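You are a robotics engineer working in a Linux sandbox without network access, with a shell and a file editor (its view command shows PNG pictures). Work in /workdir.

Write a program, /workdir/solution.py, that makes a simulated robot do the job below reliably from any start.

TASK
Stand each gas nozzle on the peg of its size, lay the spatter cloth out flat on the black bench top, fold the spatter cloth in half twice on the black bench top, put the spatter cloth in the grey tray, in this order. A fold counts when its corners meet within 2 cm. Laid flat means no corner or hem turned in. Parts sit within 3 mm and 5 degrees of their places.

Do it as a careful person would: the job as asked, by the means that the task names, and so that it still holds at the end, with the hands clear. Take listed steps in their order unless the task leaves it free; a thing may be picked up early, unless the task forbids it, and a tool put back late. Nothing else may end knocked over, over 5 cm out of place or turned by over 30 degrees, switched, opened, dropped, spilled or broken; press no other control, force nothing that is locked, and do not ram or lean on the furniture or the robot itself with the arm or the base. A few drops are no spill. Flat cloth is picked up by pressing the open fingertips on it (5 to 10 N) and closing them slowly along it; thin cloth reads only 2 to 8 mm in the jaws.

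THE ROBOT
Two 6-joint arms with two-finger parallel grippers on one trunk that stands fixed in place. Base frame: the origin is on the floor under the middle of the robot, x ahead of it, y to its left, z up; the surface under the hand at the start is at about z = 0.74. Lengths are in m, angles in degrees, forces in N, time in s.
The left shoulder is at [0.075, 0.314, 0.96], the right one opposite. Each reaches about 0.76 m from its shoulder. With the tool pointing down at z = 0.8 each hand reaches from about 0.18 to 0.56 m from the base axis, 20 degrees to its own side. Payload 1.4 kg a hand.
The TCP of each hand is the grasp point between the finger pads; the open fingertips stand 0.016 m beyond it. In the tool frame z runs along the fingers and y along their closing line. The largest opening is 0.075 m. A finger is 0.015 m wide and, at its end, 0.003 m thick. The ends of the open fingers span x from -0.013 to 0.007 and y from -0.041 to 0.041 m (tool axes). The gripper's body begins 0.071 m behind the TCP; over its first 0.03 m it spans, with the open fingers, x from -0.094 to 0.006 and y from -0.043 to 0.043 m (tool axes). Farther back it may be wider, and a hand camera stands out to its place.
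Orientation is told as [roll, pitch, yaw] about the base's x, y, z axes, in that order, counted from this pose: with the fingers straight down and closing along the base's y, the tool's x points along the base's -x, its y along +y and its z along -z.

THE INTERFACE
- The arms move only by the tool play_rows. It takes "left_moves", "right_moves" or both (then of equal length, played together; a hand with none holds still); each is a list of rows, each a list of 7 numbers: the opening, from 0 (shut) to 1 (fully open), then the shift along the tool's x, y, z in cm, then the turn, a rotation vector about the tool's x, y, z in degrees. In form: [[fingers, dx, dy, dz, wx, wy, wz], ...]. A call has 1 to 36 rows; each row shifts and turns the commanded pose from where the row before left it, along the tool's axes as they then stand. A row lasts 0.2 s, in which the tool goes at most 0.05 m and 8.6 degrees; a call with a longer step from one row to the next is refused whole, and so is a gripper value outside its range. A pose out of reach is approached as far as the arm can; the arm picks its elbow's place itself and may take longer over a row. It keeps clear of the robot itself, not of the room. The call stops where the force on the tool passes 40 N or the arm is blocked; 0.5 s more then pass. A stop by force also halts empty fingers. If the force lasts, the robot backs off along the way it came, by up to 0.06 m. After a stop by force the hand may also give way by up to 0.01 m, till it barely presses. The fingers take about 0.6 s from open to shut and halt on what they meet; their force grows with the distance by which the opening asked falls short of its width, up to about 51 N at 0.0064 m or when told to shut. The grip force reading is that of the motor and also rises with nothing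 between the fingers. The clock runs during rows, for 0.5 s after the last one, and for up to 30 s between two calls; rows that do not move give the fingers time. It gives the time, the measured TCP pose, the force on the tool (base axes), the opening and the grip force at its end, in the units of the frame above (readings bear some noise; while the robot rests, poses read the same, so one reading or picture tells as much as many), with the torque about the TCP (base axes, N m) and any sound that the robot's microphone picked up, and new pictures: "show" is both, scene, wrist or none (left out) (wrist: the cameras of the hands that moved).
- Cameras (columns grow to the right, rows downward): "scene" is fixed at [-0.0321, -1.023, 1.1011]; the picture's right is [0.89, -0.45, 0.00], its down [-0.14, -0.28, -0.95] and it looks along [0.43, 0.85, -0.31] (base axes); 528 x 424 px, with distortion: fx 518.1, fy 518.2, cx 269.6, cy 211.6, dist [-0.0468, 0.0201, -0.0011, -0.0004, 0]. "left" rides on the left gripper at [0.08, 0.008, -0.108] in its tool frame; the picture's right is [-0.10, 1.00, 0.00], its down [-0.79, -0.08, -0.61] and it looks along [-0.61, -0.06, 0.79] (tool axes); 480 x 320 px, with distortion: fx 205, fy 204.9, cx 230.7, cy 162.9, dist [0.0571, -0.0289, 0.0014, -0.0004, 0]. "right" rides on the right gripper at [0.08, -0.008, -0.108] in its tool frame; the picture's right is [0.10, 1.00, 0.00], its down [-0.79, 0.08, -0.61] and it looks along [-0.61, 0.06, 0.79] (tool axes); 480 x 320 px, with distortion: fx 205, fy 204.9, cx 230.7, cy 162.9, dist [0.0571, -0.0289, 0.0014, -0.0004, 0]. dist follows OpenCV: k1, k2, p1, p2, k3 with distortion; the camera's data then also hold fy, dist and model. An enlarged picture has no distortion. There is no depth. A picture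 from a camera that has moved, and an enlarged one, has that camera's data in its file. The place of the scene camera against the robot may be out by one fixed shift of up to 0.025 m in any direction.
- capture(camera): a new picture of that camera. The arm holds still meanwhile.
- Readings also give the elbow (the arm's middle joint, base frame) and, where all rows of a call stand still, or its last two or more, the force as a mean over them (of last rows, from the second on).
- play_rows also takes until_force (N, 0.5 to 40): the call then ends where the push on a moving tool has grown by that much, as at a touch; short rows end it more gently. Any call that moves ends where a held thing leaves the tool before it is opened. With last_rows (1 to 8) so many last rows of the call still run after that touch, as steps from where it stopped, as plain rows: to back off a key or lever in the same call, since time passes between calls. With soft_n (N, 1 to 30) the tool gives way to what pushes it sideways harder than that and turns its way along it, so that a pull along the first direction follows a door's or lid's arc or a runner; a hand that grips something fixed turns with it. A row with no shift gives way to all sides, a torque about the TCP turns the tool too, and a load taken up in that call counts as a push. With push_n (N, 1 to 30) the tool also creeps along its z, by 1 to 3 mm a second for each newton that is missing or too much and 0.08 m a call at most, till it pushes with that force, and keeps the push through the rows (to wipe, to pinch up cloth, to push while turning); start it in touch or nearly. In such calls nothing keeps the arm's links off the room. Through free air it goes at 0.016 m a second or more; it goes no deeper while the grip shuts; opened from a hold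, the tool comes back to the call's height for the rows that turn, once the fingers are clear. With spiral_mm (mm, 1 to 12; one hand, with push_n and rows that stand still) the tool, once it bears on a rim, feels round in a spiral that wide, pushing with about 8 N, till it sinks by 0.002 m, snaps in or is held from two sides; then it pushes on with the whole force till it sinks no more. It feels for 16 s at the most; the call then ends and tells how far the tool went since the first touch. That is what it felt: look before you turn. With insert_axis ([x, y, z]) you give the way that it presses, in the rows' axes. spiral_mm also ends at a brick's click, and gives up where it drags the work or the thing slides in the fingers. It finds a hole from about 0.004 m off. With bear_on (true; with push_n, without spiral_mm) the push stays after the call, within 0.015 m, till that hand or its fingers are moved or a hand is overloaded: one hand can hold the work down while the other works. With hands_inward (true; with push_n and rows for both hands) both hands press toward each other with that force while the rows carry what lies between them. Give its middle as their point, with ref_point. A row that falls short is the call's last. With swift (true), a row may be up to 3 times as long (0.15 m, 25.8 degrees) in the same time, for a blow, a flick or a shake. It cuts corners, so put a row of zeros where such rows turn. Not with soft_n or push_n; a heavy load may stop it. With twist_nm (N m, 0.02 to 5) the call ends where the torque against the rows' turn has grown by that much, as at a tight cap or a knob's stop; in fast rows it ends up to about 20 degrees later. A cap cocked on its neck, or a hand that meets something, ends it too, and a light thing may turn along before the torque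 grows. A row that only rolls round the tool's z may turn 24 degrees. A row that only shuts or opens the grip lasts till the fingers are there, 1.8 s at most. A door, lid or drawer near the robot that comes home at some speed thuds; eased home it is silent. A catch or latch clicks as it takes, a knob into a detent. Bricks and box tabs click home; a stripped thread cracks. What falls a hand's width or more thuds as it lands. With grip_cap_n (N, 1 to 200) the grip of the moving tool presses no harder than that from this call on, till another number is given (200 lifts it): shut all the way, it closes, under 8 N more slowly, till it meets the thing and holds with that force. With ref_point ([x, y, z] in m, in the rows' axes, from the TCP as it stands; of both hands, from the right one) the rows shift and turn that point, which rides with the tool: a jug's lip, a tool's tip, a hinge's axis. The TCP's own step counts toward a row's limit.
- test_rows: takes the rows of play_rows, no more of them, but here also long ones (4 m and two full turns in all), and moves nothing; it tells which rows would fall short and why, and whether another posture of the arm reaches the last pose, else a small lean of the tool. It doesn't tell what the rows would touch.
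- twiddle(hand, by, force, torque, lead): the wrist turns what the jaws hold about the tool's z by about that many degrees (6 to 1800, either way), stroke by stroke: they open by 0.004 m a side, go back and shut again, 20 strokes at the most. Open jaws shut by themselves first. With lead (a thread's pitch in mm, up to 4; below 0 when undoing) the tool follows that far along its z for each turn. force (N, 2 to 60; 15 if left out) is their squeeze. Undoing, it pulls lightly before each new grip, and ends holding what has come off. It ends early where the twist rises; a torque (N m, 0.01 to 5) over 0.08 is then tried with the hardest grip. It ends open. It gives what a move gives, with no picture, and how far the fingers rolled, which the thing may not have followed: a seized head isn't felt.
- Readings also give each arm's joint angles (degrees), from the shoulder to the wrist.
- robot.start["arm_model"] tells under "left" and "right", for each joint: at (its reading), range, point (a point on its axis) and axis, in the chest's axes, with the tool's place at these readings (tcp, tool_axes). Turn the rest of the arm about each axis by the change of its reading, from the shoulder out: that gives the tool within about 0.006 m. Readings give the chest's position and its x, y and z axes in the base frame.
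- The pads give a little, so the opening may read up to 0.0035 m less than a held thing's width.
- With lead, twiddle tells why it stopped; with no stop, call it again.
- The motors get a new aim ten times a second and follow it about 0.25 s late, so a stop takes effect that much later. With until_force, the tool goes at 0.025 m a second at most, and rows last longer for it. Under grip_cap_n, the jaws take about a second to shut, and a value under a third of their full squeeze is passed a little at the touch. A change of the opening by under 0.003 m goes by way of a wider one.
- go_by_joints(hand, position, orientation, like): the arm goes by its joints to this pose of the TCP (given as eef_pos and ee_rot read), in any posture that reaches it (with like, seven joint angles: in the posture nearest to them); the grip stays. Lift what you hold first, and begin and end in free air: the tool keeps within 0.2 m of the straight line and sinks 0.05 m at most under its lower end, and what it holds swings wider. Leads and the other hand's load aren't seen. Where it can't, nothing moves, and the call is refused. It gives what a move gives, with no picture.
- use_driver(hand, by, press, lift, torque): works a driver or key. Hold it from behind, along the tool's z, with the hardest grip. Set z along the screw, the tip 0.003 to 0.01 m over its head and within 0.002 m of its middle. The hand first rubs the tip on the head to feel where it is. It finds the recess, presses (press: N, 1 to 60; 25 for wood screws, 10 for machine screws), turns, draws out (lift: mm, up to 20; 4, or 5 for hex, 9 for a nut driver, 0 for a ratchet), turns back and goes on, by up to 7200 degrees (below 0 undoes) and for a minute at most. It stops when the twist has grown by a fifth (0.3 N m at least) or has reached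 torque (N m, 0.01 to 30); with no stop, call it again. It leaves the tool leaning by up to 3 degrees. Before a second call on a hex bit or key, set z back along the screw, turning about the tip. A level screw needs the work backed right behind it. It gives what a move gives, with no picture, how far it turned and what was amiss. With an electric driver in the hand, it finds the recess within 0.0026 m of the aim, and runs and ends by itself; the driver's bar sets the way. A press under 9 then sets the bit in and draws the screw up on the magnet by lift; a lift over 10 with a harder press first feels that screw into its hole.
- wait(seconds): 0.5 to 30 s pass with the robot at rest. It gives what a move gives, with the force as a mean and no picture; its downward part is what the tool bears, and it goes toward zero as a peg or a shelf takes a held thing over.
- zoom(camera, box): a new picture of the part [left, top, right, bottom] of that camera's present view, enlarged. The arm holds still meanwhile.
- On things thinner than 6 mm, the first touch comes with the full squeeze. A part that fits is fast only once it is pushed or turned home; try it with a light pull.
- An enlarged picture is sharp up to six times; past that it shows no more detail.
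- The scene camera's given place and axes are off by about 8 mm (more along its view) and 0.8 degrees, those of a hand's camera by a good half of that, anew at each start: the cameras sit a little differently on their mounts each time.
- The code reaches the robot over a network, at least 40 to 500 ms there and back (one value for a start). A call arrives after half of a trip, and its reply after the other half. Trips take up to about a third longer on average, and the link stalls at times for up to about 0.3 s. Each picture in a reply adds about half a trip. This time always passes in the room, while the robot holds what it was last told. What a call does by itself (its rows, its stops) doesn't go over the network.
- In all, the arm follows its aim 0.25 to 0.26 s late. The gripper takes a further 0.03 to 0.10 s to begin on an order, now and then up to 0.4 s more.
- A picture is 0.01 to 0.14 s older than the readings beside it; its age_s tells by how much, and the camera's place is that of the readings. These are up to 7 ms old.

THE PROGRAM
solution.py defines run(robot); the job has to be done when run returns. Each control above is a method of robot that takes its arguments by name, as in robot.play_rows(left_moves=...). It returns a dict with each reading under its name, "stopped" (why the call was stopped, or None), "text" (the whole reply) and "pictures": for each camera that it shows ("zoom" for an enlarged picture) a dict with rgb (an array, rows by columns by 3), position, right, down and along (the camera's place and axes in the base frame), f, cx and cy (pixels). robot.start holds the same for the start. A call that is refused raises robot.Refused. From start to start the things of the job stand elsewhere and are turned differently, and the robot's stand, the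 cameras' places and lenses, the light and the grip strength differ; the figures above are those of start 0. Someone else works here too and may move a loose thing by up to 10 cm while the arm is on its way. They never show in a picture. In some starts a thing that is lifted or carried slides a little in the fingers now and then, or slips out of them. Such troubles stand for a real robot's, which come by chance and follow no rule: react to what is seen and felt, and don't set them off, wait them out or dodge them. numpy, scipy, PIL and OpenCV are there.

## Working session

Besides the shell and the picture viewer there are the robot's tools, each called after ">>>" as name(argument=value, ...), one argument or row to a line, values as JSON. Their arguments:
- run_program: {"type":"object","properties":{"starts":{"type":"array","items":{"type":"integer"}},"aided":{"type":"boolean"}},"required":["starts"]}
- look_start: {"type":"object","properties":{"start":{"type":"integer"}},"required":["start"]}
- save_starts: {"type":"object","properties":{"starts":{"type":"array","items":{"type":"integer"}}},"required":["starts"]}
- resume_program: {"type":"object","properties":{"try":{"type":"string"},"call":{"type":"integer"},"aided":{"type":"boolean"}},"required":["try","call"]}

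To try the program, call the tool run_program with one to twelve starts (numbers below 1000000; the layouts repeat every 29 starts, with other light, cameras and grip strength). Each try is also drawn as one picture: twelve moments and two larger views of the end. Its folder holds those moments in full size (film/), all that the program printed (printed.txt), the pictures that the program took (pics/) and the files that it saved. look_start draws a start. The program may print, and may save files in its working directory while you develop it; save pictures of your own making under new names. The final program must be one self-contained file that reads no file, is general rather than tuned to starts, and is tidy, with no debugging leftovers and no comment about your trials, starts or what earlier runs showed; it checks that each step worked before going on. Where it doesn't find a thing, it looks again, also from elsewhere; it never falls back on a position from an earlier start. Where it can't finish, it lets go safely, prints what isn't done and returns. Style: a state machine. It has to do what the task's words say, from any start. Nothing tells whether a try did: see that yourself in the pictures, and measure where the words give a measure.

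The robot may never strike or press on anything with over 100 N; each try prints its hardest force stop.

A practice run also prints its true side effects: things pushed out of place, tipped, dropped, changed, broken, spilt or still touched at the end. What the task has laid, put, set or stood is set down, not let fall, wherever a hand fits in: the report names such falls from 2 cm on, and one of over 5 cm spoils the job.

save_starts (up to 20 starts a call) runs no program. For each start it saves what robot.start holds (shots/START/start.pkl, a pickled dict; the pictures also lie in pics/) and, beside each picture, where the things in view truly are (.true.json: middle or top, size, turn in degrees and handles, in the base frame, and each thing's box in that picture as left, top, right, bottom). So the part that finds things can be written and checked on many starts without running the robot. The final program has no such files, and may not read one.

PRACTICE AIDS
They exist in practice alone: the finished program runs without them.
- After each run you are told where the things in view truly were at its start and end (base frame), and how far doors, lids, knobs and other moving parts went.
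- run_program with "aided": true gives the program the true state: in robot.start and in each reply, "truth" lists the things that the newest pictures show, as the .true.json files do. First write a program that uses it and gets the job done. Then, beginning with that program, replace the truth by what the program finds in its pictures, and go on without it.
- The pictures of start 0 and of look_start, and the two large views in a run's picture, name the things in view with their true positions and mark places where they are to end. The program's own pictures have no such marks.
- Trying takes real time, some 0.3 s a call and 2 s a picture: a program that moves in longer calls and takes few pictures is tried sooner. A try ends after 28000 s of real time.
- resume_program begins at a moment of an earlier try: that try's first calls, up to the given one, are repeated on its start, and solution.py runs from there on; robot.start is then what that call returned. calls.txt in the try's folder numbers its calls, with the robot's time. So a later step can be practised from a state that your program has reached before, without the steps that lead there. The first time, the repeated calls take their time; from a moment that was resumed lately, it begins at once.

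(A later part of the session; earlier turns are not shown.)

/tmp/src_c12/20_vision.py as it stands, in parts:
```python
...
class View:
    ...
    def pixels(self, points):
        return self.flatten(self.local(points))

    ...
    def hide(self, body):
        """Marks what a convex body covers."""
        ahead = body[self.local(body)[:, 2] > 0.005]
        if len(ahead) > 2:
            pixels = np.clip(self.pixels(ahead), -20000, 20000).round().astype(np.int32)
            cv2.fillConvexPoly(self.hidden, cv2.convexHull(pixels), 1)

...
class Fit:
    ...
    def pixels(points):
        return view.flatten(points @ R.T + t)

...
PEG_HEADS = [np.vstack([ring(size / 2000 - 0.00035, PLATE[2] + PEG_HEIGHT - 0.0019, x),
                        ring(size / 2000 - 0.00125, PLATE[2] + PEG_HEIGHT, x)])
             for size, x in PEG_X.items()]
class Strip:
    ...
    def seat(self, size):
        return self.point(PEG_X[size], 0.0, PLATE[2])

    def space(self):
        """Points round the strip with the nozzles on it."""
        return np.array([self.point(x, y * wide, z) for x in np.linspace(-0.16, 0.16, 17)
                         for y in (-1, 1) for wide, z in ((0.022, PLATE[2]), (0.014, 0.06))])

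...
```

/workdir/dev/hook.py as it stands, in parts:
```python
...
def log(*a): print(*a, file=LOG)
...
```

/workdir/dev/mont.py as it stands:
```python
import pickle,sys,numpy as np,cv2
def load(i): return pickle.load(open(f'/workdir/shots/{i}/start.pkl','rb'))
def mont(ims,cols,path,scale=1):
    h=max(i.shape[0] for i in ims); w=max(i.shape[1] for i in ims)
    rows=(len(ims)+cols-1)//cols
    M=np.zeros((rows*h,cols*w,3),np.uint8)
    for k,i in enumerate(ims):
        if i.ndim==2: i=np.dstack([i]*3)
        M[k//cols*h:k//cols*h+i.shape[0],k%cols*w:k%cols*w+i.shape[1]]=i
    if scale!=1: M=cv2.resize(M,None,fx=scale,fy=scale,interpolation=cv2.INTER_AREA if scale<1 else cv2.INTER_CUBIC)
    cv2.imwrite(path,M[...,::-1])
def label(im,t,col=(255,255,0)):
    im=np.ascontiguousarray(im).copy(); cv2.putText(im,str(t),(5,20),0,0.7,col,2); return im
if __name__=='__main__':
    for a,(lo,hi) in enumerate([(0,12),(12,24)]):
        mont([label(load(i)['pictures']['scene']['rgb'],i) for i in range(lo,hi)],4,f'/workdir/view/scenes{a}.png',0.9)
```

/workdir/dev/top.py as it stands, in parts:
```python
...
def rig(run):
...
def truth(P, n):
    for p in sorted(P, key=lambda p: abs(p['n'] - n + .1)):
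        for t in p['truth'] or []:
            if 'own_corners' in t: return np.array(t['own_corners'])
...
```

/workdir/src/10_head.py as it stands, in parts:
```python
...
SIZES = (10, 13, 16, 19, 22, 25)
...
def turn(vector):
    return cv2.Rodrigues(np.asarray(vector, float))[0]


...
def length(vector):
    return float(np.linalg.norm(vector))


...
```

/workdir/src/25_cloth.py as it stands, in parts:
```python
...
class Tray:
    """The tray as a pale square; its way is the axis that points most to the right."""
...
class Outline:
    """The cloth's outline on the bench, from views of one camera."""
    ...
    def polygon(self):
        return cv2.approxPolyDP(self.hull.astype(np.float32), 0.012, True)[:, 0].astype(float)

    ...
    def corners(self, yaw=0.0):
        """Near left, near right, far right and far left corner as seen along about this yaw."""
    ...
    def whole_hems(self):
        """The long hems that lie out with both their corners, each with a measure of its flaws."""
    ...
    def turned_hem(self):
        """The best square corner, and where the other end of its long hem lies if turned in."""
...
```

View /workdir/view/a.png

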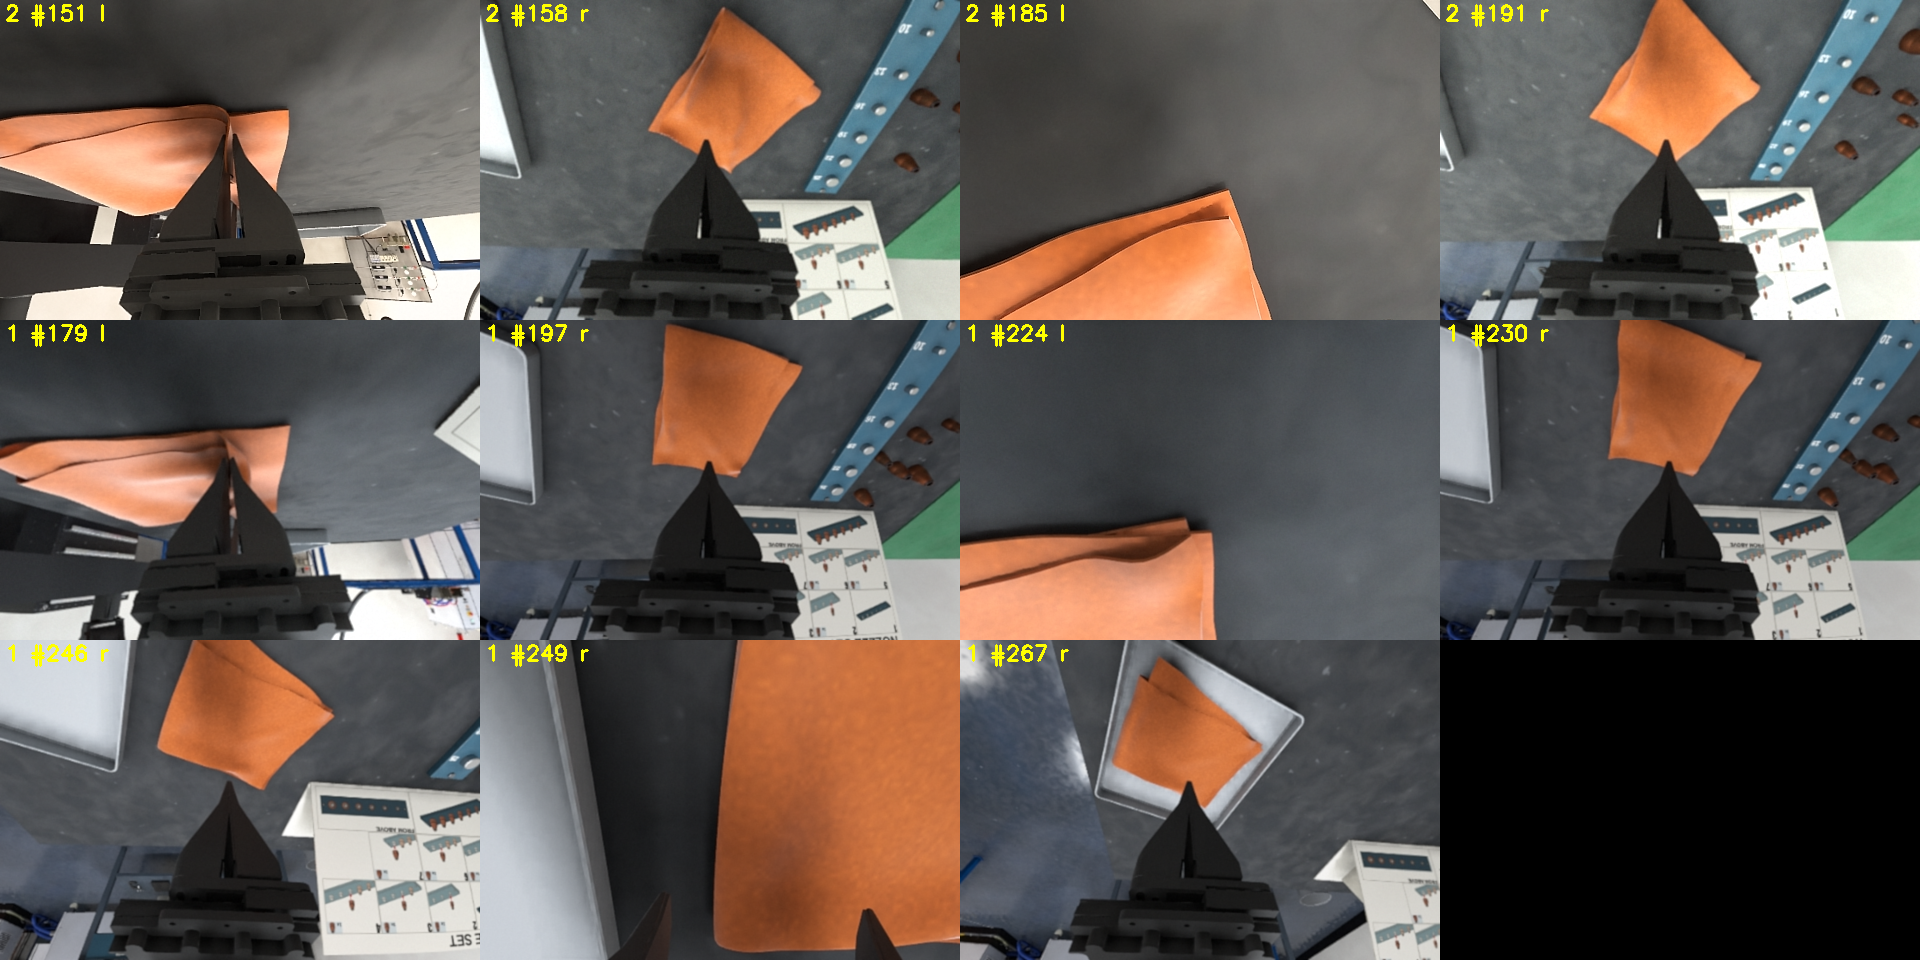

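```bash
cd /workdir; cat dev/hemtest.py; cat dev/lib.py | head -30; cat > /tmp/t28.py <<'E'
exec(open('/workdir/dev/top.py').read().split("if __name__")[0])
P,view,arms,strip=rig('079_start28')
vs=[view(p) for p in P if p['n'] in (8,10)]
for v in vs: v.hide(strip.space())
t=Tray(view([p for p in P if p['n']==5][0])); print(t.p,t.yaw,t.corners.round(3))
o=Outline(vs); print(o.polygon().round(3)); print(truth(P,11))
for f,e in o.whole_hems(): print('hem',f,[(c.p.round(3),c.blunt,c.angle) for c in e])
th=o.turned_hem(); print([(c.p.round(3),np.round(c.ways,2),c.blunt) for c in th] if th else None)
E
python /tmp/t28.py
```

```text
import sys; sys.argv=sys.argv[:1]+sys.argv[1:]; __name__='x'; exec(open('/workdir/dev/top.py').read())
mm=lambda v:(np.array(v,float)*1000).round().astype(int).tolist()
for run in sys.argv[1:]:
    P,view,arms,strip=rig(run); group=[]
    for p in P[2:]:
        if p['cam']=='left' and p['box'] is None and p['state']['left_eef_pos'][2]>.96:
            v=view(p); v.hide(strip.space())
            for b in arms['right'].bodies(): v.hide(b)
            group.append(v)
        elif p['cam']=='scene' and group:
            O=Outline(group); K=truth(P,p['n']); group=[]
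            if not O.found or O.area<.06: continue
            sh=mm([length((K[i]-K[i-3])[:2])-[LONG,SHORT][i%2] for i in range(4)])
            H=O.whole_hems()
            print(run[-7:],p['n'],sh,round(O.area/LONG/SHORT,2),int(O.whole),[('F' if e[0].ways[1][0]<0 else 'N',mm(f),mm([np.linalg.norm(K[:,:2]-q.p,axis=1).min() for q in e])) for f,e in H])
import glob, pickle, sys, os
sys.path.insert(0,'/workdir/dev')
for f in sorted(glob.glob('/workdir/src/*.py')): exec(compile(open(f).read(), f, 'exec'))
from mont import load, mont, label
np.set_printoptions(precision=4, suppress=True, linewidth=200)
START0=load(0)
def chain(h): return Chain(START0['arm_model'][h], np.array(START0['chest position']))
[ 0.4485 -0.3766] -13.5 [[ 0.345 -0.208]
 [ 0.28  -0.48 ]
 [ 0.552 -0.545]
 [ 0.617 -0.273]]
[[ 0.646  0.262]
 [ 0.598  0.252]
 [ 0.342  0.044]
 [ 0.386 -0.23 ]
 [ 0.402 -0.234]
 [ 0.562 -0.002]]
[[ 0.466 -0.02   0.744]
 [ 0.397 -0.228  0.745]
 [ 0.397 -0.09   0.742]
 [ 0.623  0.258  0.764]]
None
```

```bash
cd /workdir; cat src/20_vision.py
```

```text
# ---------------------------------------------------------------- pictures

class View:
    """An undistorted picture with the place (p) and axes (R) of its camera."""

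    def __init__(self, picture):
        self.f = float(picture['f'])
        self.centre = np.array([picture['cx'], picture['cy']], float)
        self.p = np.array(picture['position'], float)
        axes = np.array([picture['right'], picture['down'], picture['along']]).T
        self.R = Rotation.from_matrix(axes).as_matrix()
        self.rgb = np.ascontiguousarray(picture['rgb'])
        self.size = np.array(self.rgb.shape[1::-1])
        if 'dist' in picture:
            ideal = np.array([[self.f, 0, self.centre[0]], [0, self.f, self.centre[1]], [0, 0, 1]])
            real = ideal.copy()
            real[1, 1] = picture.get('fy', self.f)
            maps = cv2.initUndistortRectifyMap(real, np.array(picture['dist'], float), None, ideal,
                                               tuple(self.size), cv2.CV_32FC1)
            self.rgb = cv2.remap(self.rgb, *maps, cv2.INTER_CUBIC, borderMode=cv2.BORDER_REPLICATE)
        red, green, blue = cv2.split(cv2.GaussianBlur(self.rgb.astype(np.float32), (0, 0), 0.8))
        warmth = (red - blue) / (red + blue + 20)
        self.light = np.log(red + green + blue + 30)
        grey = (np.abs(warmth) < 0.2) & (self.light < 6.1)
        self.warmth = warmth - (np.median(warmth[grey]) if grey.sum() > 2000 else 0.0)
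        self.redness = (red - green) / (red + green + 20)
        self.hidden = np.zeros(self.light.shape, np.uint8)

    def local(self, points):
        return (np.atleast_2d(points) - self.p) @ self.R

    def flatten(self, local):
        return self.f * local[:, :2] / np.maximum(local[:, 2:], 1e-3) + self.centre

    def pixels(self, points):
        return self.flatten(self.local(points))

    def on_plane(self, pixels, z):
        pixels = np.atleast_2d(pixels)
        rays = np.c_[(pixels - self.centre) / self.f, np.ones(len(pixels))] @ self.R.T
        return self.p + rays * (z - self.p[2]) / np.minimum(rays[:, 2:], -1e-3)

    def shows(self, points, margin=2):
        pixels = self.pixels(points)
        inside = ((pixels >= margin) & (pixels < self.size - 1 - margin)).all(1)
        cells = pixels[inside].round().astype(int)
        inside[inside] = self.hidden[cells[:, 1], cells[:, 0]] == 0
        return inside

    def hide(self, body):
        """Marks what a convex body covers."""
        ahead = body[self.local(body)[:, 2] > 0.005]
        if len(ahead) > 2:
            pixels = np.clip(self.pixels(ahead), -20000, 20000).round().astype(np.int32)
            cv2.fillConvexPoly(self.hidden, cv2.convexHull(pixels), 1)

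    def pale(self):
        """How much lighter than the bench top each pixel is, and which ones have no colour."""
        plain = (np.abs(self.warmth) < 0.07) & (self.hidden == 0)
        bench = np.percentile(self.light[plain], 35) if plain.any() else np.inf
        return self.light - bench, plain

    def from_above(self, image, grid, z):
        """The image on a level plane, and where on that plane it is really seen."""
        points = grid.points(z)
        pixels = self.pixels(points).astype(np.float32).reshape(*grid.shape, 2)
        return (cv2.remap(image, pixels, None, cv2.INTER_LINEAR),
                self.shows(points).reshape(grid.shape))


class Grid:
    """A map of the bench: rows run along x, columns along y."""

    def __init__(self, low, high, step):
        self.low, self.step = np.array(low[:2], float), step
        self.shape = tuple(np.ceil((np.array(high[:2]) - self.low) / step).astype(int))

    def points(self, z):
        cells = np.indices(self.shape).reshape(2, -1).T
        return np.c_[self.place(cells), np.full(len(cells), z)]

    def place(self, cells):
        return self.low + np.asarray(cells) * self.step

    def cell(self, places):
        return (np.asarray(places)[..., :2] - self.low) / self.step


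def best_box(view, votes, grid, z, size, yaws):
    """Match, place and yaw of the level rectangle with the most votes inside and least around."""
    votes, seen = view.from_above(votes.astype(np.float32), grid, z)
    reach = int((length(size[:2]) / 2 + 0.03) / grid.step)
    offsets = np.stack(np.mgrid[-reach:reach + 1, -reach:reach + 1], -1) * grid.step
    matches = []
    for yaw in yaws:
        beyond = np.maximum(np.abs(offsets @ direction(yaw)) - size[0] / 2,
                            np.abs(offsets @ across(direction(yaw))) - size[1] / 2)
        inside, rim = beyond < 0, (beyond >= 0) & (beyond < 0.02)
        kernel = (inside / inside.sum() - rim / rim.sum()).astype(np.float32)
        match = cv2.filter2D(votes * seen, -1, kernel, borderType=cv2.BORDER_CONSTANT)
        matches.append((match.max(), grid.place(np.unravel_index(match.argmax(), grid.shape)), yaw))
    return max(matches, key=lambda found: found[0])


def outline(view, vertices, R, t, gap):
    """Points along the outline of a convex body, with their outward normals in the picture."""
    local = vertices @ R.T + t
    ahead = local[:, 2] > 0.03
    if ahead.sum() < 3:
        return np.zeros((0, 3)), np.zeros((0, 2))
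    vertices, local = vertices[ahead], local[ahead]
    pixels = view.flatten(local)
    first = cv2.convexHull(pixels.astype(np.float32), returnPoints=False).ravel()
    second = np.roll(first, -1)
    sides = pixels[second] - pixels[first]
    lengths = np.linalg.norm(sides, axis=1) + 1e-9
    ends = np.r_[0, np.cumsum(lengths)]
    along = np.arange(0, ends[-1], gap)
    side = np.searchsorted(ends, along, 'right') - 1
    share = (along - ends[side]) / lengths[side]
    near, far = local[first[side], 2], local[second[side], 2]
    share = (share * near / (share * near + (1 - share) * far))[:, None]
    points = vertices[first[side]] * (1 - share) + vertices[second[side]] * share
    return points, sides[side][:, ::-1] * [1, -1] / lengths[side, None]


def seek_edges(image, pixels, normals, reach, least):
    """The steepest fall of the image along each normal, and whether it is a real edge."""
    steps = np.arange(-reach - 1, reach + 1.01, 0.5)
    line = pixels[:, None] + steps[None, :, None] * normals[:, None]
    values = map_coordinates(image, [line[..., 1], line[..., 0]], order=1, mode='nearest')
    fall = -2 * np.gradient(values, axis=1)
    best = np.argmax(fall[:, 2:-2] * (1 - 0.3 * (steps[2:-2] / reach) ** 2), axis=1) + 2
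    before, peak, after = (fall[np.arange(len(best)), best + k] for k in (-1, 0, 1))
    fine = np.clip((before - after) / (2 * (before - 2 * peak + after) - 1e-9), -1, 1)
    return pixels + (steps[best] + fine / 2)[:, None] * normals, peak > least


def robust_steps(misfit, x, sigma, scale):
    """Gauss-Newton steps with a prior at zero; also gives the information in the data."""
    for _ in range(2):
        errors = misfit(x)
        slopes = np.array([(misfit(x + 1e-5 * e) - errors) / 1e-5 for e in np.eye(len(x))])
        weighted = slopes / (scale ** 2 + errors ** 2) / 8
        information = weighted @ slopes.T
        x = x - np.linalg.solve(information + np.diag(sigma ** -2.0),
                                weighted @ errors + x / sigma ** 2)
    return x, information


class Fit:
    """Pulls a model onto the edges of a picture.

    parts: (vertices, image, least edge, gap in pixels, top of the usable outline) each;
    placing(x) gives the model's turn and shift in the camera's axes.
    """

    def __init__(self, view, parts, placing, sigma, reaches, x=None):
        sigma = np.array(sigma, float)
        self.x = np.zeros(len(sigma)) if x is None else x
        self.information = np.zeros((len(sigma),) * 2)
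        self.hits, self.share, self.part_hits, self.spread = 0, 0.0, np.zeros(len(parts)), np.inf
        for reach in reaches:
            R, t = placing(self.x)
            found = [self.edges(view, part, R, t, reach) for part in parts]
            points, normals, edges, real = (np.concatenate(column) for column in zip(*found))
            if real.sum() < 6:
                return

            def misfit(x, use=real):
                R, t = placing(x)
                return ((view.flatten(points[use] @ R.T + t) - edges[use]) * normals[use]).sum(1)

            self.x, self.information = robust_steps(misfit, self.x, sigma, max(0.5, reach / 5))
        errors = np.abs(misfit(self.x, slice(None)))
        close = real & (errors < 0.7 + view.f / 1200)
        self.hits, self.share = int(close.sum()), float(close.mean())
        self.spread = float(np.where(real, np.minimum(errors, reach), reach).mean())
        borders = np.cumsum([len(part[0]) for part in found])[:-1]
        self.part_hits = np.array([part.sum() for part in np.split(close, borders)])

    @staticmethod
    def edges(view, part, R, t, reach):
        vertices, image, least, gap, top = part
        points, normals = outline(view, vertices, R, t, gap)
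        local = points @ R.T + t
        keep = view.shows(local @ view.R.T + view.p) & (points[:, 2] <= top)
        if not keep.any():
            return np.zeros((0, 3)), np.zeros((0, 2)), np.zeros((0, 2)), np.zeros(0, bool)
        edges, real = seek_edges(image, view.flatten(local[keep]), normals[keep], reach, least)
        return points[keep], normals[keep], edges, real


# ---------------------------------------------------------------- the fingers in the picture

def finger_outline(opening):
    """Points on the outline of both fingertips and the way it runs there (tool axes)."""
    corners = np.array([[0.0065, 0.0063, -0.008], [0.0065, 0.0023, 0.014], [0.0065, 0, 0.014],
                        [-0.005, 0, 0.014], [-0.0248, 0, -0.011]]) + [0, opening / 2, 0]
    points, ways = [], []
    for side in (-1, 1):
        chain = corners * [1, side, 1]
        for start, end, count in zip(chain, chain[1:], (10, 3, 5, 8)):
            points += [start + (k + 0.5) / count * (end - start) for k in range(count)]
            ways += [(end - start) * side] * count
    return np.array(points), np.array(ways)


def finger_shift(view, light, R, t, opening):
    """How far the fingers lie from where the camera's nominal mount would put them."""
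    points, ways = finger_outline(opening)

    def pixels(points):
        return view.flatten(points @ R.T + t)

    runs = pixels(points + 0.01 * ways) - pixels(points)
    normals = runs[:, ::-1] * [-1, 1] / np.linalg.norm(runs, axis=1)[:, None]
    down, right = np.gradient(light)
    trials = np.mgrid[-14:15, -14:15, -14:15:2].reshape(3, -1).T / 1000
    cells = pixels((points + trials[:, None]).reshape(-1, 3)).round().astype(int)
    columns, rows = cells.reshape(len(trials), -1, 2).transpose(2, 0, 1)
    rise = right[rows, columns] * normals[:, 0] + down[rows, columns] * normals[:, 1]
    shift = trials[np.clip(rise, -0.05, 0.12).sum(1).argmax()]
    for _ in range(3):
        edges, real = seek_edges(-light, pixels(points + shift), normals, 2, 0.02)

        def misfit(x):
            return ((pixels(points + x) - edges) * normals).sum(1)[real]

        shift, _ = robust_steps(misfit, shift, np.full(3, 0.005), 0.2)
    return shift, (np.abs(misfit(shift)) < 0.6).sum() / len(points)


def gripper_bodies(opening):
    """Convex pieces that cover the fingers and the gripper's body (tool axes)."""
    lower = np.array([[0.007, 0, 0.016], [0.007, 0.003, 0.016], [-0.007, 0, 0.016],
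                      [0.007, 0.008, -0.012], [-0.028, 0, -0.012], [-0.028, 0.004, -0.012]])
    upper = np.array([[0.008, 0, -0.06], [0.008, 0.029, -0.06], [-0.075, 0, -0.06],
                      [-0.075, 0.012, -0.06], [0.006, 0.022, -0.08], [-0.09, 0, -0.075]])
    pieces = [lower, np.vstack([lower[3:], [[0.007, 0, -0.012]], upper])]
    body = np.array([[x, y, z] for x in (-0.094, 0.008) for y in (-0.05, 0.05)
                     for z in (-0.068, -0.1)])
    return [(piece + [0, opening / 2, 0]) * [1, side, 1]
            for piece in pieces for side in (-1, 1)] + [body]


def gripper_points(opening):
    """Points all through the fingers, the gripper's body and its camera (tool axes)."""
    camera = np.array([[x, y, z] for x in (0.03, 0.105) for y in (-0.03, 0.03)
                       for z in (-0.09, -0.135)])
    return np.vstack([np.linspace(body[:, None], body[None], 7).reshape(-1, 3)
                      for body in gripper_bodies(opening) + [camera]])


# ---------------------------------------------------------------- the peg strip

PLATE_BODY = np.array([[x, y, z] for x in np.linspace(-PLATE[0] / 2, PLATE[0] / 2, 36)
                       for y in (-PLATE[1] / 2, PLATE[1] / 2) for z in (0, PLATE[2])])
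PEG_HEADS = [np.vstack([ring(size / 2000 - 0.00035, PLATE[2] + PEG_HEIGHT - 0.0019, x),
                        ring(size / 2000 - 0.00125, PLATE[2] + PEG_HEIGHT, x)])
             for size, x in PEG_X.items()]


class Strip:
    """Where the peg strip lies; its own x runs from the smallest peg to the largest."""

    def __init__(self, x, y, yaw):
        self.pose = np.array([x, y, yaw])
        self.p, self.R = np.array([x, y, BENCH]), turn(UP * yaw)

    def point(self, x, y=0.0, z=0.0):
        return self.p + self.R @ [x, y, z]

    def seat(self, size):
        return self.point(PEG_X[size], 0.0, PLATE[2])

    def space(self):
        """Points round the strip with the nozzles on it."""
        return np.array([self.point(x, y * wide, z) for x in np.linspace(-0.16, 0.16, 17)
                         for y in (-1, 1) for wide, z in ((0.022, PLATE[2]), (0.014, 0.06))])

    def covers(self, point, margin=0.0):
        return bool((np.abs((point - self.p) @ self.R)[:2] < PLATE[:2] / 2 + margin).all())

    def fit(self, view, sigma, reaches, x=None):
        """Fits the correction of the camera's pose that puts the strip on its picture."""
        view = copy.copy(view)
        brown = cv2.dilate((view.warmth > 0.22).astype(np.uint8), np.ones((7, 7)))
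        view.hidden = view.hidden | brown
        parts = [(PLATE_BODY, -view.warmth, 0.012, 8, 1.0)]
        parts += [(head, view.warmth, 0.012, 3, 1.0) for head in PEG_HEADS]

        def placing(x):
            back = (turn(x[3:]) @ view.R).T
            return back @ self.R, back @ (self.p - view.p - x[:3])

        return Fit(view, parts, placing, np.repeat(sigma, 3), reaches, x)

    def search(self, view, sigma):
        """Like fit, for a camera whose pose may be degrees out."""
        starts = [np.r_[0, 0, 0, x, y, 0] * sigma[1] for x in (-1, 0, 1) for y in (-1, 0, 1)]
        fits = [self.fit(view, sigma, (14, 9, 6, 4, 2), x) for x in starts]
        return max(fits, key=lambda fit: fit.hits)


def spot_strip(view):
    """A rough place of the strip: the best match of a blue bar in the view from above."""
    grid = Grid(view.p[:2] - 0.55, view.p[:2] + 0.55, 0.005)
    blue = (view.warmth < -0.06) & (view.redness < -0.04) & (view.light > 5.0)
    votes = blue - 0.3 * (np.abs(view.warmth) < 0.06)
    match, place, yaw = best_box(view, votes, grid, BENCH + PLATE[2], PLATE, range(-90, 90, 6))
    return Strip(*place, np.radians(yaw)) if match > 0.3 else None


# ---------------------------------------------------------------- nozzles

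def nozzle_radius(size):
    return size / 2000 + 0.0033


def nozzle_height(size):
    return 0.024 + 0.0009 * size


def nozzle_rings(size):
    """Foot, shoulder, neck and mouth of a nozzle, and the bore in its mouth."""
    radius, height = nozzle_radius(size), nozzle_height(size)
    neck = 0.48 * radius + 0.0015
    body = np.vstack([ring(radius - 0.0004, 0.0), ring(radius, 0.39 * height),
                      ring(neck, height - 0.003), ring(neck - 0.0009, height)])
    return body, ring(0.342 * radius, height)


class Nozzle:
    """A nozzle as fitted to a picture: the middle of its foot (p) and its axis."""

    def __init__(self, view, size, p, axis, sigma, reaches):
        body, bore = nozzle_rings(size)
        parts = [(body, view.warmth, 0.02, 2.5, nozzle_height(size) - 0.0035)]
        if unit(view.p - p) @ axis > 0.25:
            parts.append((bore, -view.light, 0.06, 2.5, 1.0))
        axes = Rotation.align_vectors([axis], [UP])[0].as_matrix()
        middle = UP * nozzle_height(size) / 2
        centre = p + axes @ middle

        def placing(x):
            R = turn(x[3:]) @ axes
            return view.R.T @ R, view.R.T @ (centre + x[:3] - R @ middle - view.p)

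        fit = Fit(view, parts, placing, sigma, reaches)
        self.size, self.axis = size, turn(fit.x[3:]) @ axis
        self.centre = centre + fit.x[:3]
        self.p = self.centre - self.axis * middle[2]
        self.share, self.hits, self.spread = fit.share, fit.hits, fit.spread

    @property
    def fits(self):
        return self.share > 0.55 and self.hits > 25


def brown_spots(view, z=BENCH):
    """Places where something of a nozzle's colour and bulk is seen."""
    brown = (view.warmth > 0.12) & (view.redness > 0.06) & (view.hidden == 0)
    brown = cv2.morphologyEx(brown.astype(np.uint8), cv2.MORPH_OPEN, np.ones((3, 3)))
    count, labels, boxes, middles = cv2.connectedComponentsWithStats(brown)
    spots = []
    for k in range(1, count):
        place = view.on_plane(middles[k], z + 0.015)[0]
        area = boxes[k, 4] * (view.local(place)[0, 2] / view.f) ** 2
        if length(place - view.p) < 0.55 and 0.00006 < area < 0.0035:
            if np.median(view.light[labels == k]) < 5.9:
                spots.append(place)
    return spots


def standing_nozzle(view, place, z=BENCH, sizes=SIZES):
    """The best fit of an upright nozzle near this place."""
    reach = np.clip(0.007 * view.f / length(place - view.p), 4, 30)
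    sigma = [0.01, 0.01, 0.001, 0.005, 0.005, 0.005]
    reaches = (reach, reach * 0.6, max(2.5, reach * 0.3), 2.5)
    return max((Nozzle(view, size, at(place, z), UP, sigma, reaches) for size in sizes),
               key=lambda nozzle: nozzle.hits * nozzle.share)
```

```bash
cd /workdir; grep -l " Tz" runs/*/printed.txt | tr '\n' ' '; cat $(grep -l " Tz" runs/*/printed.txt) | cut -c1-140 | head -50; cat dev/hook.py | head -70
```

```text
runs/042_start1/printed.txt runs/042_start20/printed.txt runs/042_start26/printed.txt runs/042_start6/printed.txt 25 t10 a6 e[0.6,0.5,-3.9] T([-1.5,7.2,12.8],0) pt1 z0.1 Tz2.8 c30
22 t20 a6 e[0.4,0.4,-6.6] T([-2.5,6.5,12.1],0) z-1.3 Tz3.1 c24
19 t10 a5 e[-0.6,-0.0,-8.1] T([-2.5,6.7,9.5],0) z-0.3 Tz3.5 c24
16 t3 a4 e[-0.4,-0.1,-6.9] T([-2.5,6.0,7.8],1) z3.2 Tz2.8 c20
10 t3 a4 e[-0.3,0.1,1.8] T([-0.5,3.5,17.5],2) pt18 z16.8 Tz17.5 c67
10 t3 a8 e[0.4,-0.3,1.6] T([0.5,4.5,17.5],4) pt18 z16.5 Tz17.5 c71
#335 TROUBLE the 10 mm nozzle is not seen on its peg
13 t2 a3 e[-0.3,-0.3,-7.0] T([-1.5,6.2,7.2],3) z3.9 Tz3.2 c20
real 697
25 t0 a3 e[1.0,-0.2,1.3] T([3.4,1.7,16.8],0) pt16 z1.9 Tz3.8 c86
22 t8 a3 e[0.1,-0.1,-7.1] T([2.4,4.4,9.1],2) z1.2 Tz3.1 c23
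#169 TROUBLE the 19 mm nozzle has slipped out
19 t10 a4 e[-0.1,0.1,-6.5] T([1.4,4.1,10.5],0) z0.9 Tz3.5 c20
16 t1 a7 e[0.3,0.4,-6.3] T([2.4,3.9,8.8],1) z2.2 Tz2.8 c24
13 t2 a6 e[-0.3,-0.2,-6.4] T([1.4,4.6,6.2],2) z5.9 Tz3.2 c20
10 t1 a11 e[-0.9,2.0,-8.3] T([2.4,2.3,4.5],4) z5.3 Tz3.5 c20
real 432
25 t3 a6 e[-0.1,-0.0,-1.5] T([-0.2,1.5,15.8],2) pt1 z-0.3 Tz3.8 c29
#56 TROUBLE the 25 mm nozzle is not seen on its peg
22 t0 a4 e[-0.3,-0.2,-6.9] T([0.8,-0.0,9.1],0) z0.5 Tz3.1 c23
19 t9 a4 e[0.3,0.2,-2.3] T([1.8,0.4,14.5],2) pt1 z0.5 Tz3.5 c23
16 t1 a4 e[-0.5,-0.3,-6.1] T([0.8,0.9,8.8],2) z2.9 Tz3.8 c19
13 t2 a3 e[-0.6,-0.6,-7.6] T([0.8,-0.6,7.2],2) z3.5 Tz3.2 c17
10 t2 a6 e[0.2,-0.2,3.2] T([3.8,0.9,17.5],2) pt15 z4.4 Tz3.5 c62
real 554
25 t23 a2 e[1.2,0.8,2.3] T([-2.2,8.4,21.8],3) pt2 z-0.9 Tz3.8 c27
22 t9 a7 e[-0.4,0.7,-0.9] T([-0.2,5.4,14.1],1) pt1 z2.0 Tz3.1 c27
#110 TROUBLE the 19 mm nozzle has slipped out
16 t3 a4 e[1.6,0.3,2.8] T([0.8,2.5,18.8],3) pt6 z2.2 Tz3.8 c38
13 t36 a4 e[0.3,0.1,-7.8] T([-1.2,3.6,10.2],1) z0.2 Tz3.2 c18
10 t1 a5 e[-0.1,0.2,2.4] T([0.8,3.7,17.5],1) pt17 z3.3 Tz3.5 c68
real 438


# ================================================================ dev hook
import pickle, time, sys, traceback, os
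np.set_printoptions(precision=4, suppress=True, linewidth=200)
LOG = open('log.txt', 'w', buffering=1)
T0 = time.time()
MODEL = None
def log(*a): print(*a, file=LOG)
def both(*a): log(*a); print(*a, flush=True)
class Spy:
    def __init__(s, robot):
        s.robot, s.Refused = robot, robot.Refused
        s.start = dict(robot.start); s.n = 0; s.pics = []; s.last = s.start
        s.truth = {}; s.note(s.start)
        if 'arm_model' not in s.start:
            s.start['arm_model'] = MODEL
    def note(s, r):
        for t in r.get('truth') or []:
            s.truth[t['name'] + (' floor' if t['name'] == 'grey tray' and 'top' in t else '')] = t
    def thing(s, n):
        for k, t in s.truth.items():
            if k.startswith(n): return t
    def __getattr__(s, name):
        f = getattr(s.robot, name)
        def call(**kw):
            r = f(**kw); s.n += 1; s.note(r)
            if 'time_s' in r: s.last = r
            opt = {k: (len(v) if k.endswith('moves') else v) for k, v in kw.items()}
            txt = ''
            if name in ('play_rows', 'wait', 'go_by_joints'):
                for h in ('left', 'right'):
                    if h + '_moves' in kw or name == 'wait' or kw.get('hand') == h:
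                        txt += f" | {h[0]} {r[h+'_eef_pos']} {r[h+'_ee_rot']} F{r[h+'_ft_force']} w{r[h+'_gripper_width']} {r[h+'_finger_force']}"
                x = {k: v for k, v in r.items() if not k.startswith(('left_', 'right_', 'chest', 'time_s', 'text', 'truth', 'pictures')) and v and 'joints allow' not in k}
                if x: txt += f' {x}'
            log(f"#{s.n} t={s.last.get('time_s')} {name} {opt}{txt}")
            for cam, p in (r.get('pictures') or {}).items():
                s.pics.append(dict(p, n=s.n, cam=kw.get('camera', cam), box=kw.get('box'), truth=r.get('truth'),
                                   state={k: v for k, v in s.last.items() if k not in ('pictures', 'text', 'arm_model', 'truth')}))
            return r
        return call
    def save(s):
        pickle.dump(s.pics, open('log.pkl', 'wb'))
def draw_strip(view, strip, name):
    im = cv2.resize(view.rgb, None, fx=2, fy=2, interpolation=cv2.INTER_CUBIC)
    for body in [PLATE_BODY] + PEG_HEADS:
        pts, _ = outline(view, body, view.R.T @ strip.R, view.R.T @ (strip.p - view.p), 4)
        if len(pts):
            for u in view.pixels(pts @ strip.R.T + strip.p): cv2.circle(im, tuple(int(a) for a in np.clip(u * 2 + .5, -9, 9999)), 1, (255, 0, 255), -1)
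    im[cv2.resize(view.hidden, None, fx=2, fy=2) > 0] //= 2
    cv2.imwrite(name, im[..., ::-1])
```

```bash
cd /workdir; for s in 1 20 26 6; do echo == $s; grep -E "^   (above|end)|^[0-9]+ t" runs/042_start$s/log.txt | cut -c1-75 | paste - - - | cut -c1-150; done; python - <<'E'
import pickle
for s in (20,6):
    P=pickle.load(open(f'/workdir/runs/042_start{s}/log.pkl','rb'))
    print(s,[(p['n'],p['cam'][0]+'z'*(p['box'] is not None)) for p in P if (150<p['n']<215 if s==20 else 90<p['n']<135)])
E
```

```text
== 1
   above [-0.1, -0.4, 1.8] ([-2.5, 6.2, 18.8], 1)	   end [0.8, -0.2, 0.1] ([-1.5, 7.2, 2.8], 0)	25 t10 a6 e[0.6,0.5,-3.9] T([-1.5,7.2,12.8],0) pt1 z0.
   above [-0.5, -0.0, 1.4] ([-3.5, 6.5, 20.1], 0)	   end [0.6, 0.3, -1.3] ([-2.5, 7.5, 3.1], 0)	22 t20 a6 e[0.4,0.4,-6.6] T([-2.5,6.5,12.1],0) z-1.3 T
   above [0.0, -0.2, 3.4] ([-2.5, 6.7, 20.5], 0)	   end [0.0, -0.0, -0.3] ([-2.5, 5.7, 3.5], 0)	19 t10 a5 e[-0.6,-0.0,-8.1] T([-2.5,6.7,9.5],0) z-0.3 
   above [0.4, -0.4, 2.9] ([-1.5, 5.0, 16.8], 2)	   end [-0.6, 0.1, 3.2] ([-2.5, 6.0, 2.8], 1)	16 t3 a4 e[-0.4,-0.1,-6.9] T([-2.5,6.0,7.8],1) z3.2 Tz2
   above [-0.3, 0.2, 2.0] ([-0.5, 3.5, 17.5], 2)	   end [-1.1, -2.8, 16.8] ([-1.5, 0.5, 17.5], 2)	10 t3 a4 e[-0.3,0.1,1.8] T([-0.5,3.5,17.5],2) pt18 z
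   above [0.4, 0.3, 1.8] ([0.5, 4.5, 17.5], 4)	   end [-1.1, -2.3, 16.5] ([-0.5, 2.5, 17.5], 3)	10 t3 a8 e[0.4,-0.3,1.6] T([0.5,4.5,17.5],4) pt18 z16.
   above [-0.1, -0.4, 2.9] ([-1.5, 6.2, 17.2], 2)	   end [-0.3, -0.4, 3.9] ([-1.5, 5.2, 3.2], 3)	13 t2 a3 e[-0.3,-0.3,-7.0] T([-1.5,6.2,7.2],3) z3.9 T
== 20
   above [-0.5, 0.1, 3.4] ([2.4, 1.7, 18.8], 0)	   end [-3.3, -1.4, 1.9] ([0.4, 4.7, 3.8], 3)	25 t0 a3 e[1.0,-0.2,1.3] T([3.4,1.7,16.8],0) pt16 z1.9 T
   above [-0.0, -0.3, 2.8] ([2.4, 3.4, 19.1], 2)	   end [-0.2, 0.2, 1.2] ([2.4, 4.4, 3.1], 2)	22 t8 a3 e[0.1,-0.1,-7.1] T([2.4,4.4,9.1],2) z1.2 Tz3.1 
   above [-0.3, -0.0, 2.4] ([1.4, 3.1, 18.5], 0)	   end [-0.2, 0.2, 0.9] ([1.4, 3.1, 3.5], 0)	19 t10 a4 e[-0.1,0.1,-6.5] T([1.4,4.1,10.5],0) z0.9 Tz3.
   above [-0.3, -0.3, 2.3] ([1.4, 3.9, 17.8], 1)	   end [0.4, -0.4, 2.2] ([2.4, 3.9, 2.8], 1)	16 t1 a7 e[0.3,0.4,-6.3] T([2.4,3.9,8.8],1) z2.2 Tz2.8 c
   above [-0.5, -0.4, 1.9] ([1.4, 4.6, 14.2], 2)	   end [-0.4, -0.2, 5.9] ([1.4, 4.6, 3.2], 2)	13 t2 a6 e[-0.3,-0.2,-6.4] T([1.4,4.6,6.2],2) z5.9 Tz3.
   above [-0.8, 1.7, -7.1] ([2.4, 2.3, 5.5], 4)	   end [-0.9, 2.0, 5.3] ([2.4, 2.3, 3.5], 4)	10 t1 a11 e[-0.9,2.0,-8.3] T([2.4,2.3,4.5],4) z5.3 Tz3.5 
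== 26
   above [0.0, 0.5, 1.7] ([-0.2, 1.5, 18.8], 2)	   end [0.8, -0.6, -0.3] ([0.8, 1.5, 3.8], 2)	25 t3 a6 e[-0.1,-0.0,-1.5] T([-0.2,1.5,15.8],2) pt1 z-0.
   above [-0.2, 0.1, 2.3] ([0.8, -0.0, 19.1], 0)	   end [-0.2, 0.1, 0.5] ([0.8, -0.0, 3.1], 0)	22 t0 a4 e[-0.3,-0.2,-6.9] T([0.8,-0.0,9.1],0) z0.5 Tz3
   above [-0.2, 0.1, 2.4] ([1.8, 0.4, 19.5], 2)	   end [-0.0, 0.3, 0.5] ([1.8, 0.4, 3.5], 2)	19 t9 a4 e[0.3,0.2,-2.3] T([1.8,0.4,14.5],2) pt1 z0.5 Tz3
   above [0.2, 0.2, 2.5] ([1.8, 0.9, 17.8], 2)	   end [-0.3, -0.3, 2.9] ([1.8, -0.1, 3.8], 2)	16 t1 a4 e[-0.5,-0.3,-6.1] T([0.8,0.9,8.8],2) z2.9 Tz3.8
   above [0.1, -0.5, 3.1] ([1.8, 0.4, 17.2], 2)	   end [-0.7, -0.6, 3.5] ([0.8, -0.6, 3.2], 2)	13 t2 a3 e[-0.6,-0.6,-7.6] T([0.8,-0.6,7.2],2) z3.5 Tz3
   above [-0.0, -0.5, 3.4] ([3.8, 0.9, 17.5], 2)	   end [-3.9, -2.8, 4.4] ([-0.2, -1.1, 3.5], 4)	10 t2 a6 e[0.2,-0.2,3.2] T([3.8,0.9,17.5],2) pt15 z4.
== 6
   above [0.2, 0.1, 2.4] ([-3.2, 7.4, 21.8], 3)	   end [1.8, 0.4, -0.9] ([-2.2, 7.4, 3.8], 3)	25 t23 a2 e[1.2,0.8,2.3] T([-2.2,8.4,21.8],3) pt2 z-0.9 
   above [0.1, -0.2, 0.8] ([-0.2, 5.4, 16.1], 1)	   end [-0.0, 0.6, 2.0] ([-0.2, 6.4, 3.1], 2)	22 t9 a7 e[-0.4,0.7,-0.9] T([-0.2,5.4,14.1],1) pt1 z2.0
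   above [-0.5, 0.2, 3.1] ([-1.2, 1.5, 18.8], 2)	   end [-1.7, 0.1, 2.2] ([-2.2, 4.5, 3.8], 5)	16 t3 a4 e[1.6,0.3,2.8] T([0.8,2.5,18.8],3) pt6 z2.2 Tz
   above [-0.3, -0.1, 2.1] ([-2.2, 4.6, 20.2], 1)	   end [0.2, 0.5, 0.2] ([-1.2, 3.6, 3.2], 1)	13 t36 a4 e[0.3,0.1,-7.8] T([-1.2,3.6,10.2],1) z0.2 Tz3
   above [-0.1, 0.2, 2.7] ([0.8, 3.7, 17.5], 1)	   end [-2.3, -2.6, 3.3] ([-1.2, 1.7, 3.5], 3)	10 t1 a5 e[-0.1,0.2,2.4] T([0.8,3.7,17.5],1) pt17 z3.3 
20 [(156, 'l'), (159, 'lz'), (161, 'lz'), (163, 'lz'), (171, 'l'), (172, 'lz'), (173, 'lz'), (174, 'lz'), (175, 'lz'), (176, 'lz'), (177, 'lz'), (179, 'lz'), (181, 'lz'), (188, 'l'), (189, 'lz'), (195, 'l'), (202, 'l'), (209, 'l'), (212, 'lz'), (214, 'lz')]
6 [(96, 'l'), (99, 'lz'), (101, 'lz'), (103, 'lz'), (112, 'l'), (113, 'lz'), (114, 'lz'), (115, 'lz'), (116, 'lz'), (118, 'l'), (120, 'l'), (122, 'l'), (123, 'lz'), (124, 'lz'), (125, 'lz'), (126, 'lz'), (128, 'l'), (129, 'lz'), (130, 'lz'), (132, 'l'), (133, 'lz'), (134, 'lz')]
```

```bash
cd /workdir; cat > dev/aimv.py <<'E'
import sys; __name__='x'; exec(open('/workdir/dev/top.py').read())
ims=[]
for s in (1,20,26,6):
    P,view,arms,strip=rig(f'042_start{s}')
    for i,p in enumerate(P[:-1]):
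        q=P[i+1]
        if p['cam']=='left' and p['box'] is None and q['box'] is not None and q['n']==p['n']+1 and 0.01<p['state']['left_gripper_width']<0.034:
            v=view(p); z=view(q); size=min(SIZES,key=lambda k:length((strip.seat(k)-v.tool_p-v.tool_R[:,2]*.012)[:2]))
            if size not in (10,25): continue
            fit=strip.fit(v,(0.002,0.008),(6,4,3,2)); ch=fit.x if fit.share>.4 and fit.hits>30 else np.zeros(6)
            print(s,p['n'],size,round(fit.share,2),fit.hits,fit.part_hits,(fit.x*1000).round(1))
            im=z.rgb.copy(); back=turn(ch[3:]).T
            pts=PEG_HEADS[SIZES.index(size)][32:]@strip.R.T+strip.p; pts=v.p+(pts-v.p-ch[:3])@back.T
            for u in z.pixels(pts): cv2.circle(im,tuple(int(a) for a in u),1,(255,0,255),-1)
            ims+= [label(v.rgb.copy(),f'{s} {size}'),cv2.resize(im,(480,320))]
mont(ims,4,'/workdir/view/a.png',1)
E
python dev/aimv.py
```

```text
1 26 25 0.81 73 [31  0  0  0  0 37  5] [ 0.1 -1.3  0.3 -3.  -0.7 -1.7]
1 189 10 0.76 47 [36  4  7  0  0  0  0] [-0.4 -0.1 -0.3  0.1  0.7 -0.1]
1 260 10 0.71 42 [37  3  2  0  0  0  0] [-0.6 -0.8 -0.4 -1.6  2.  -2.2]
20 30 25 0.82 136 [61  0  0 24 24 19  8] [ 0.  -1.5  2.   0.5  1.6 -1.9]
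20 301 10 0.78 61 [58  3  0  0  0  0  0] [ 0.6  0.9  0.7  1.5 -1.4 -0.9]
26 23 25 0.8 75 [38  0  0  0  0 28  9] [ 1.   0.3  0.9  2.1 -3.2  1.8]
26 242 10 0.94 74 [64 10  0  0  0  0  0] [ 1.4 -0.3  0.9 -1.2  1.1  0.9]
6 23 25 0.97 90 [37  0  0  0  0 36 17] [-0.4 -2.3  0.3 -2.3  0.1 -1.1]
6 242 10 0.94 74 [58  3  0  0 13  0  0] [-0.5  0.4  0.9  0.7 -1.3  5.9]
```

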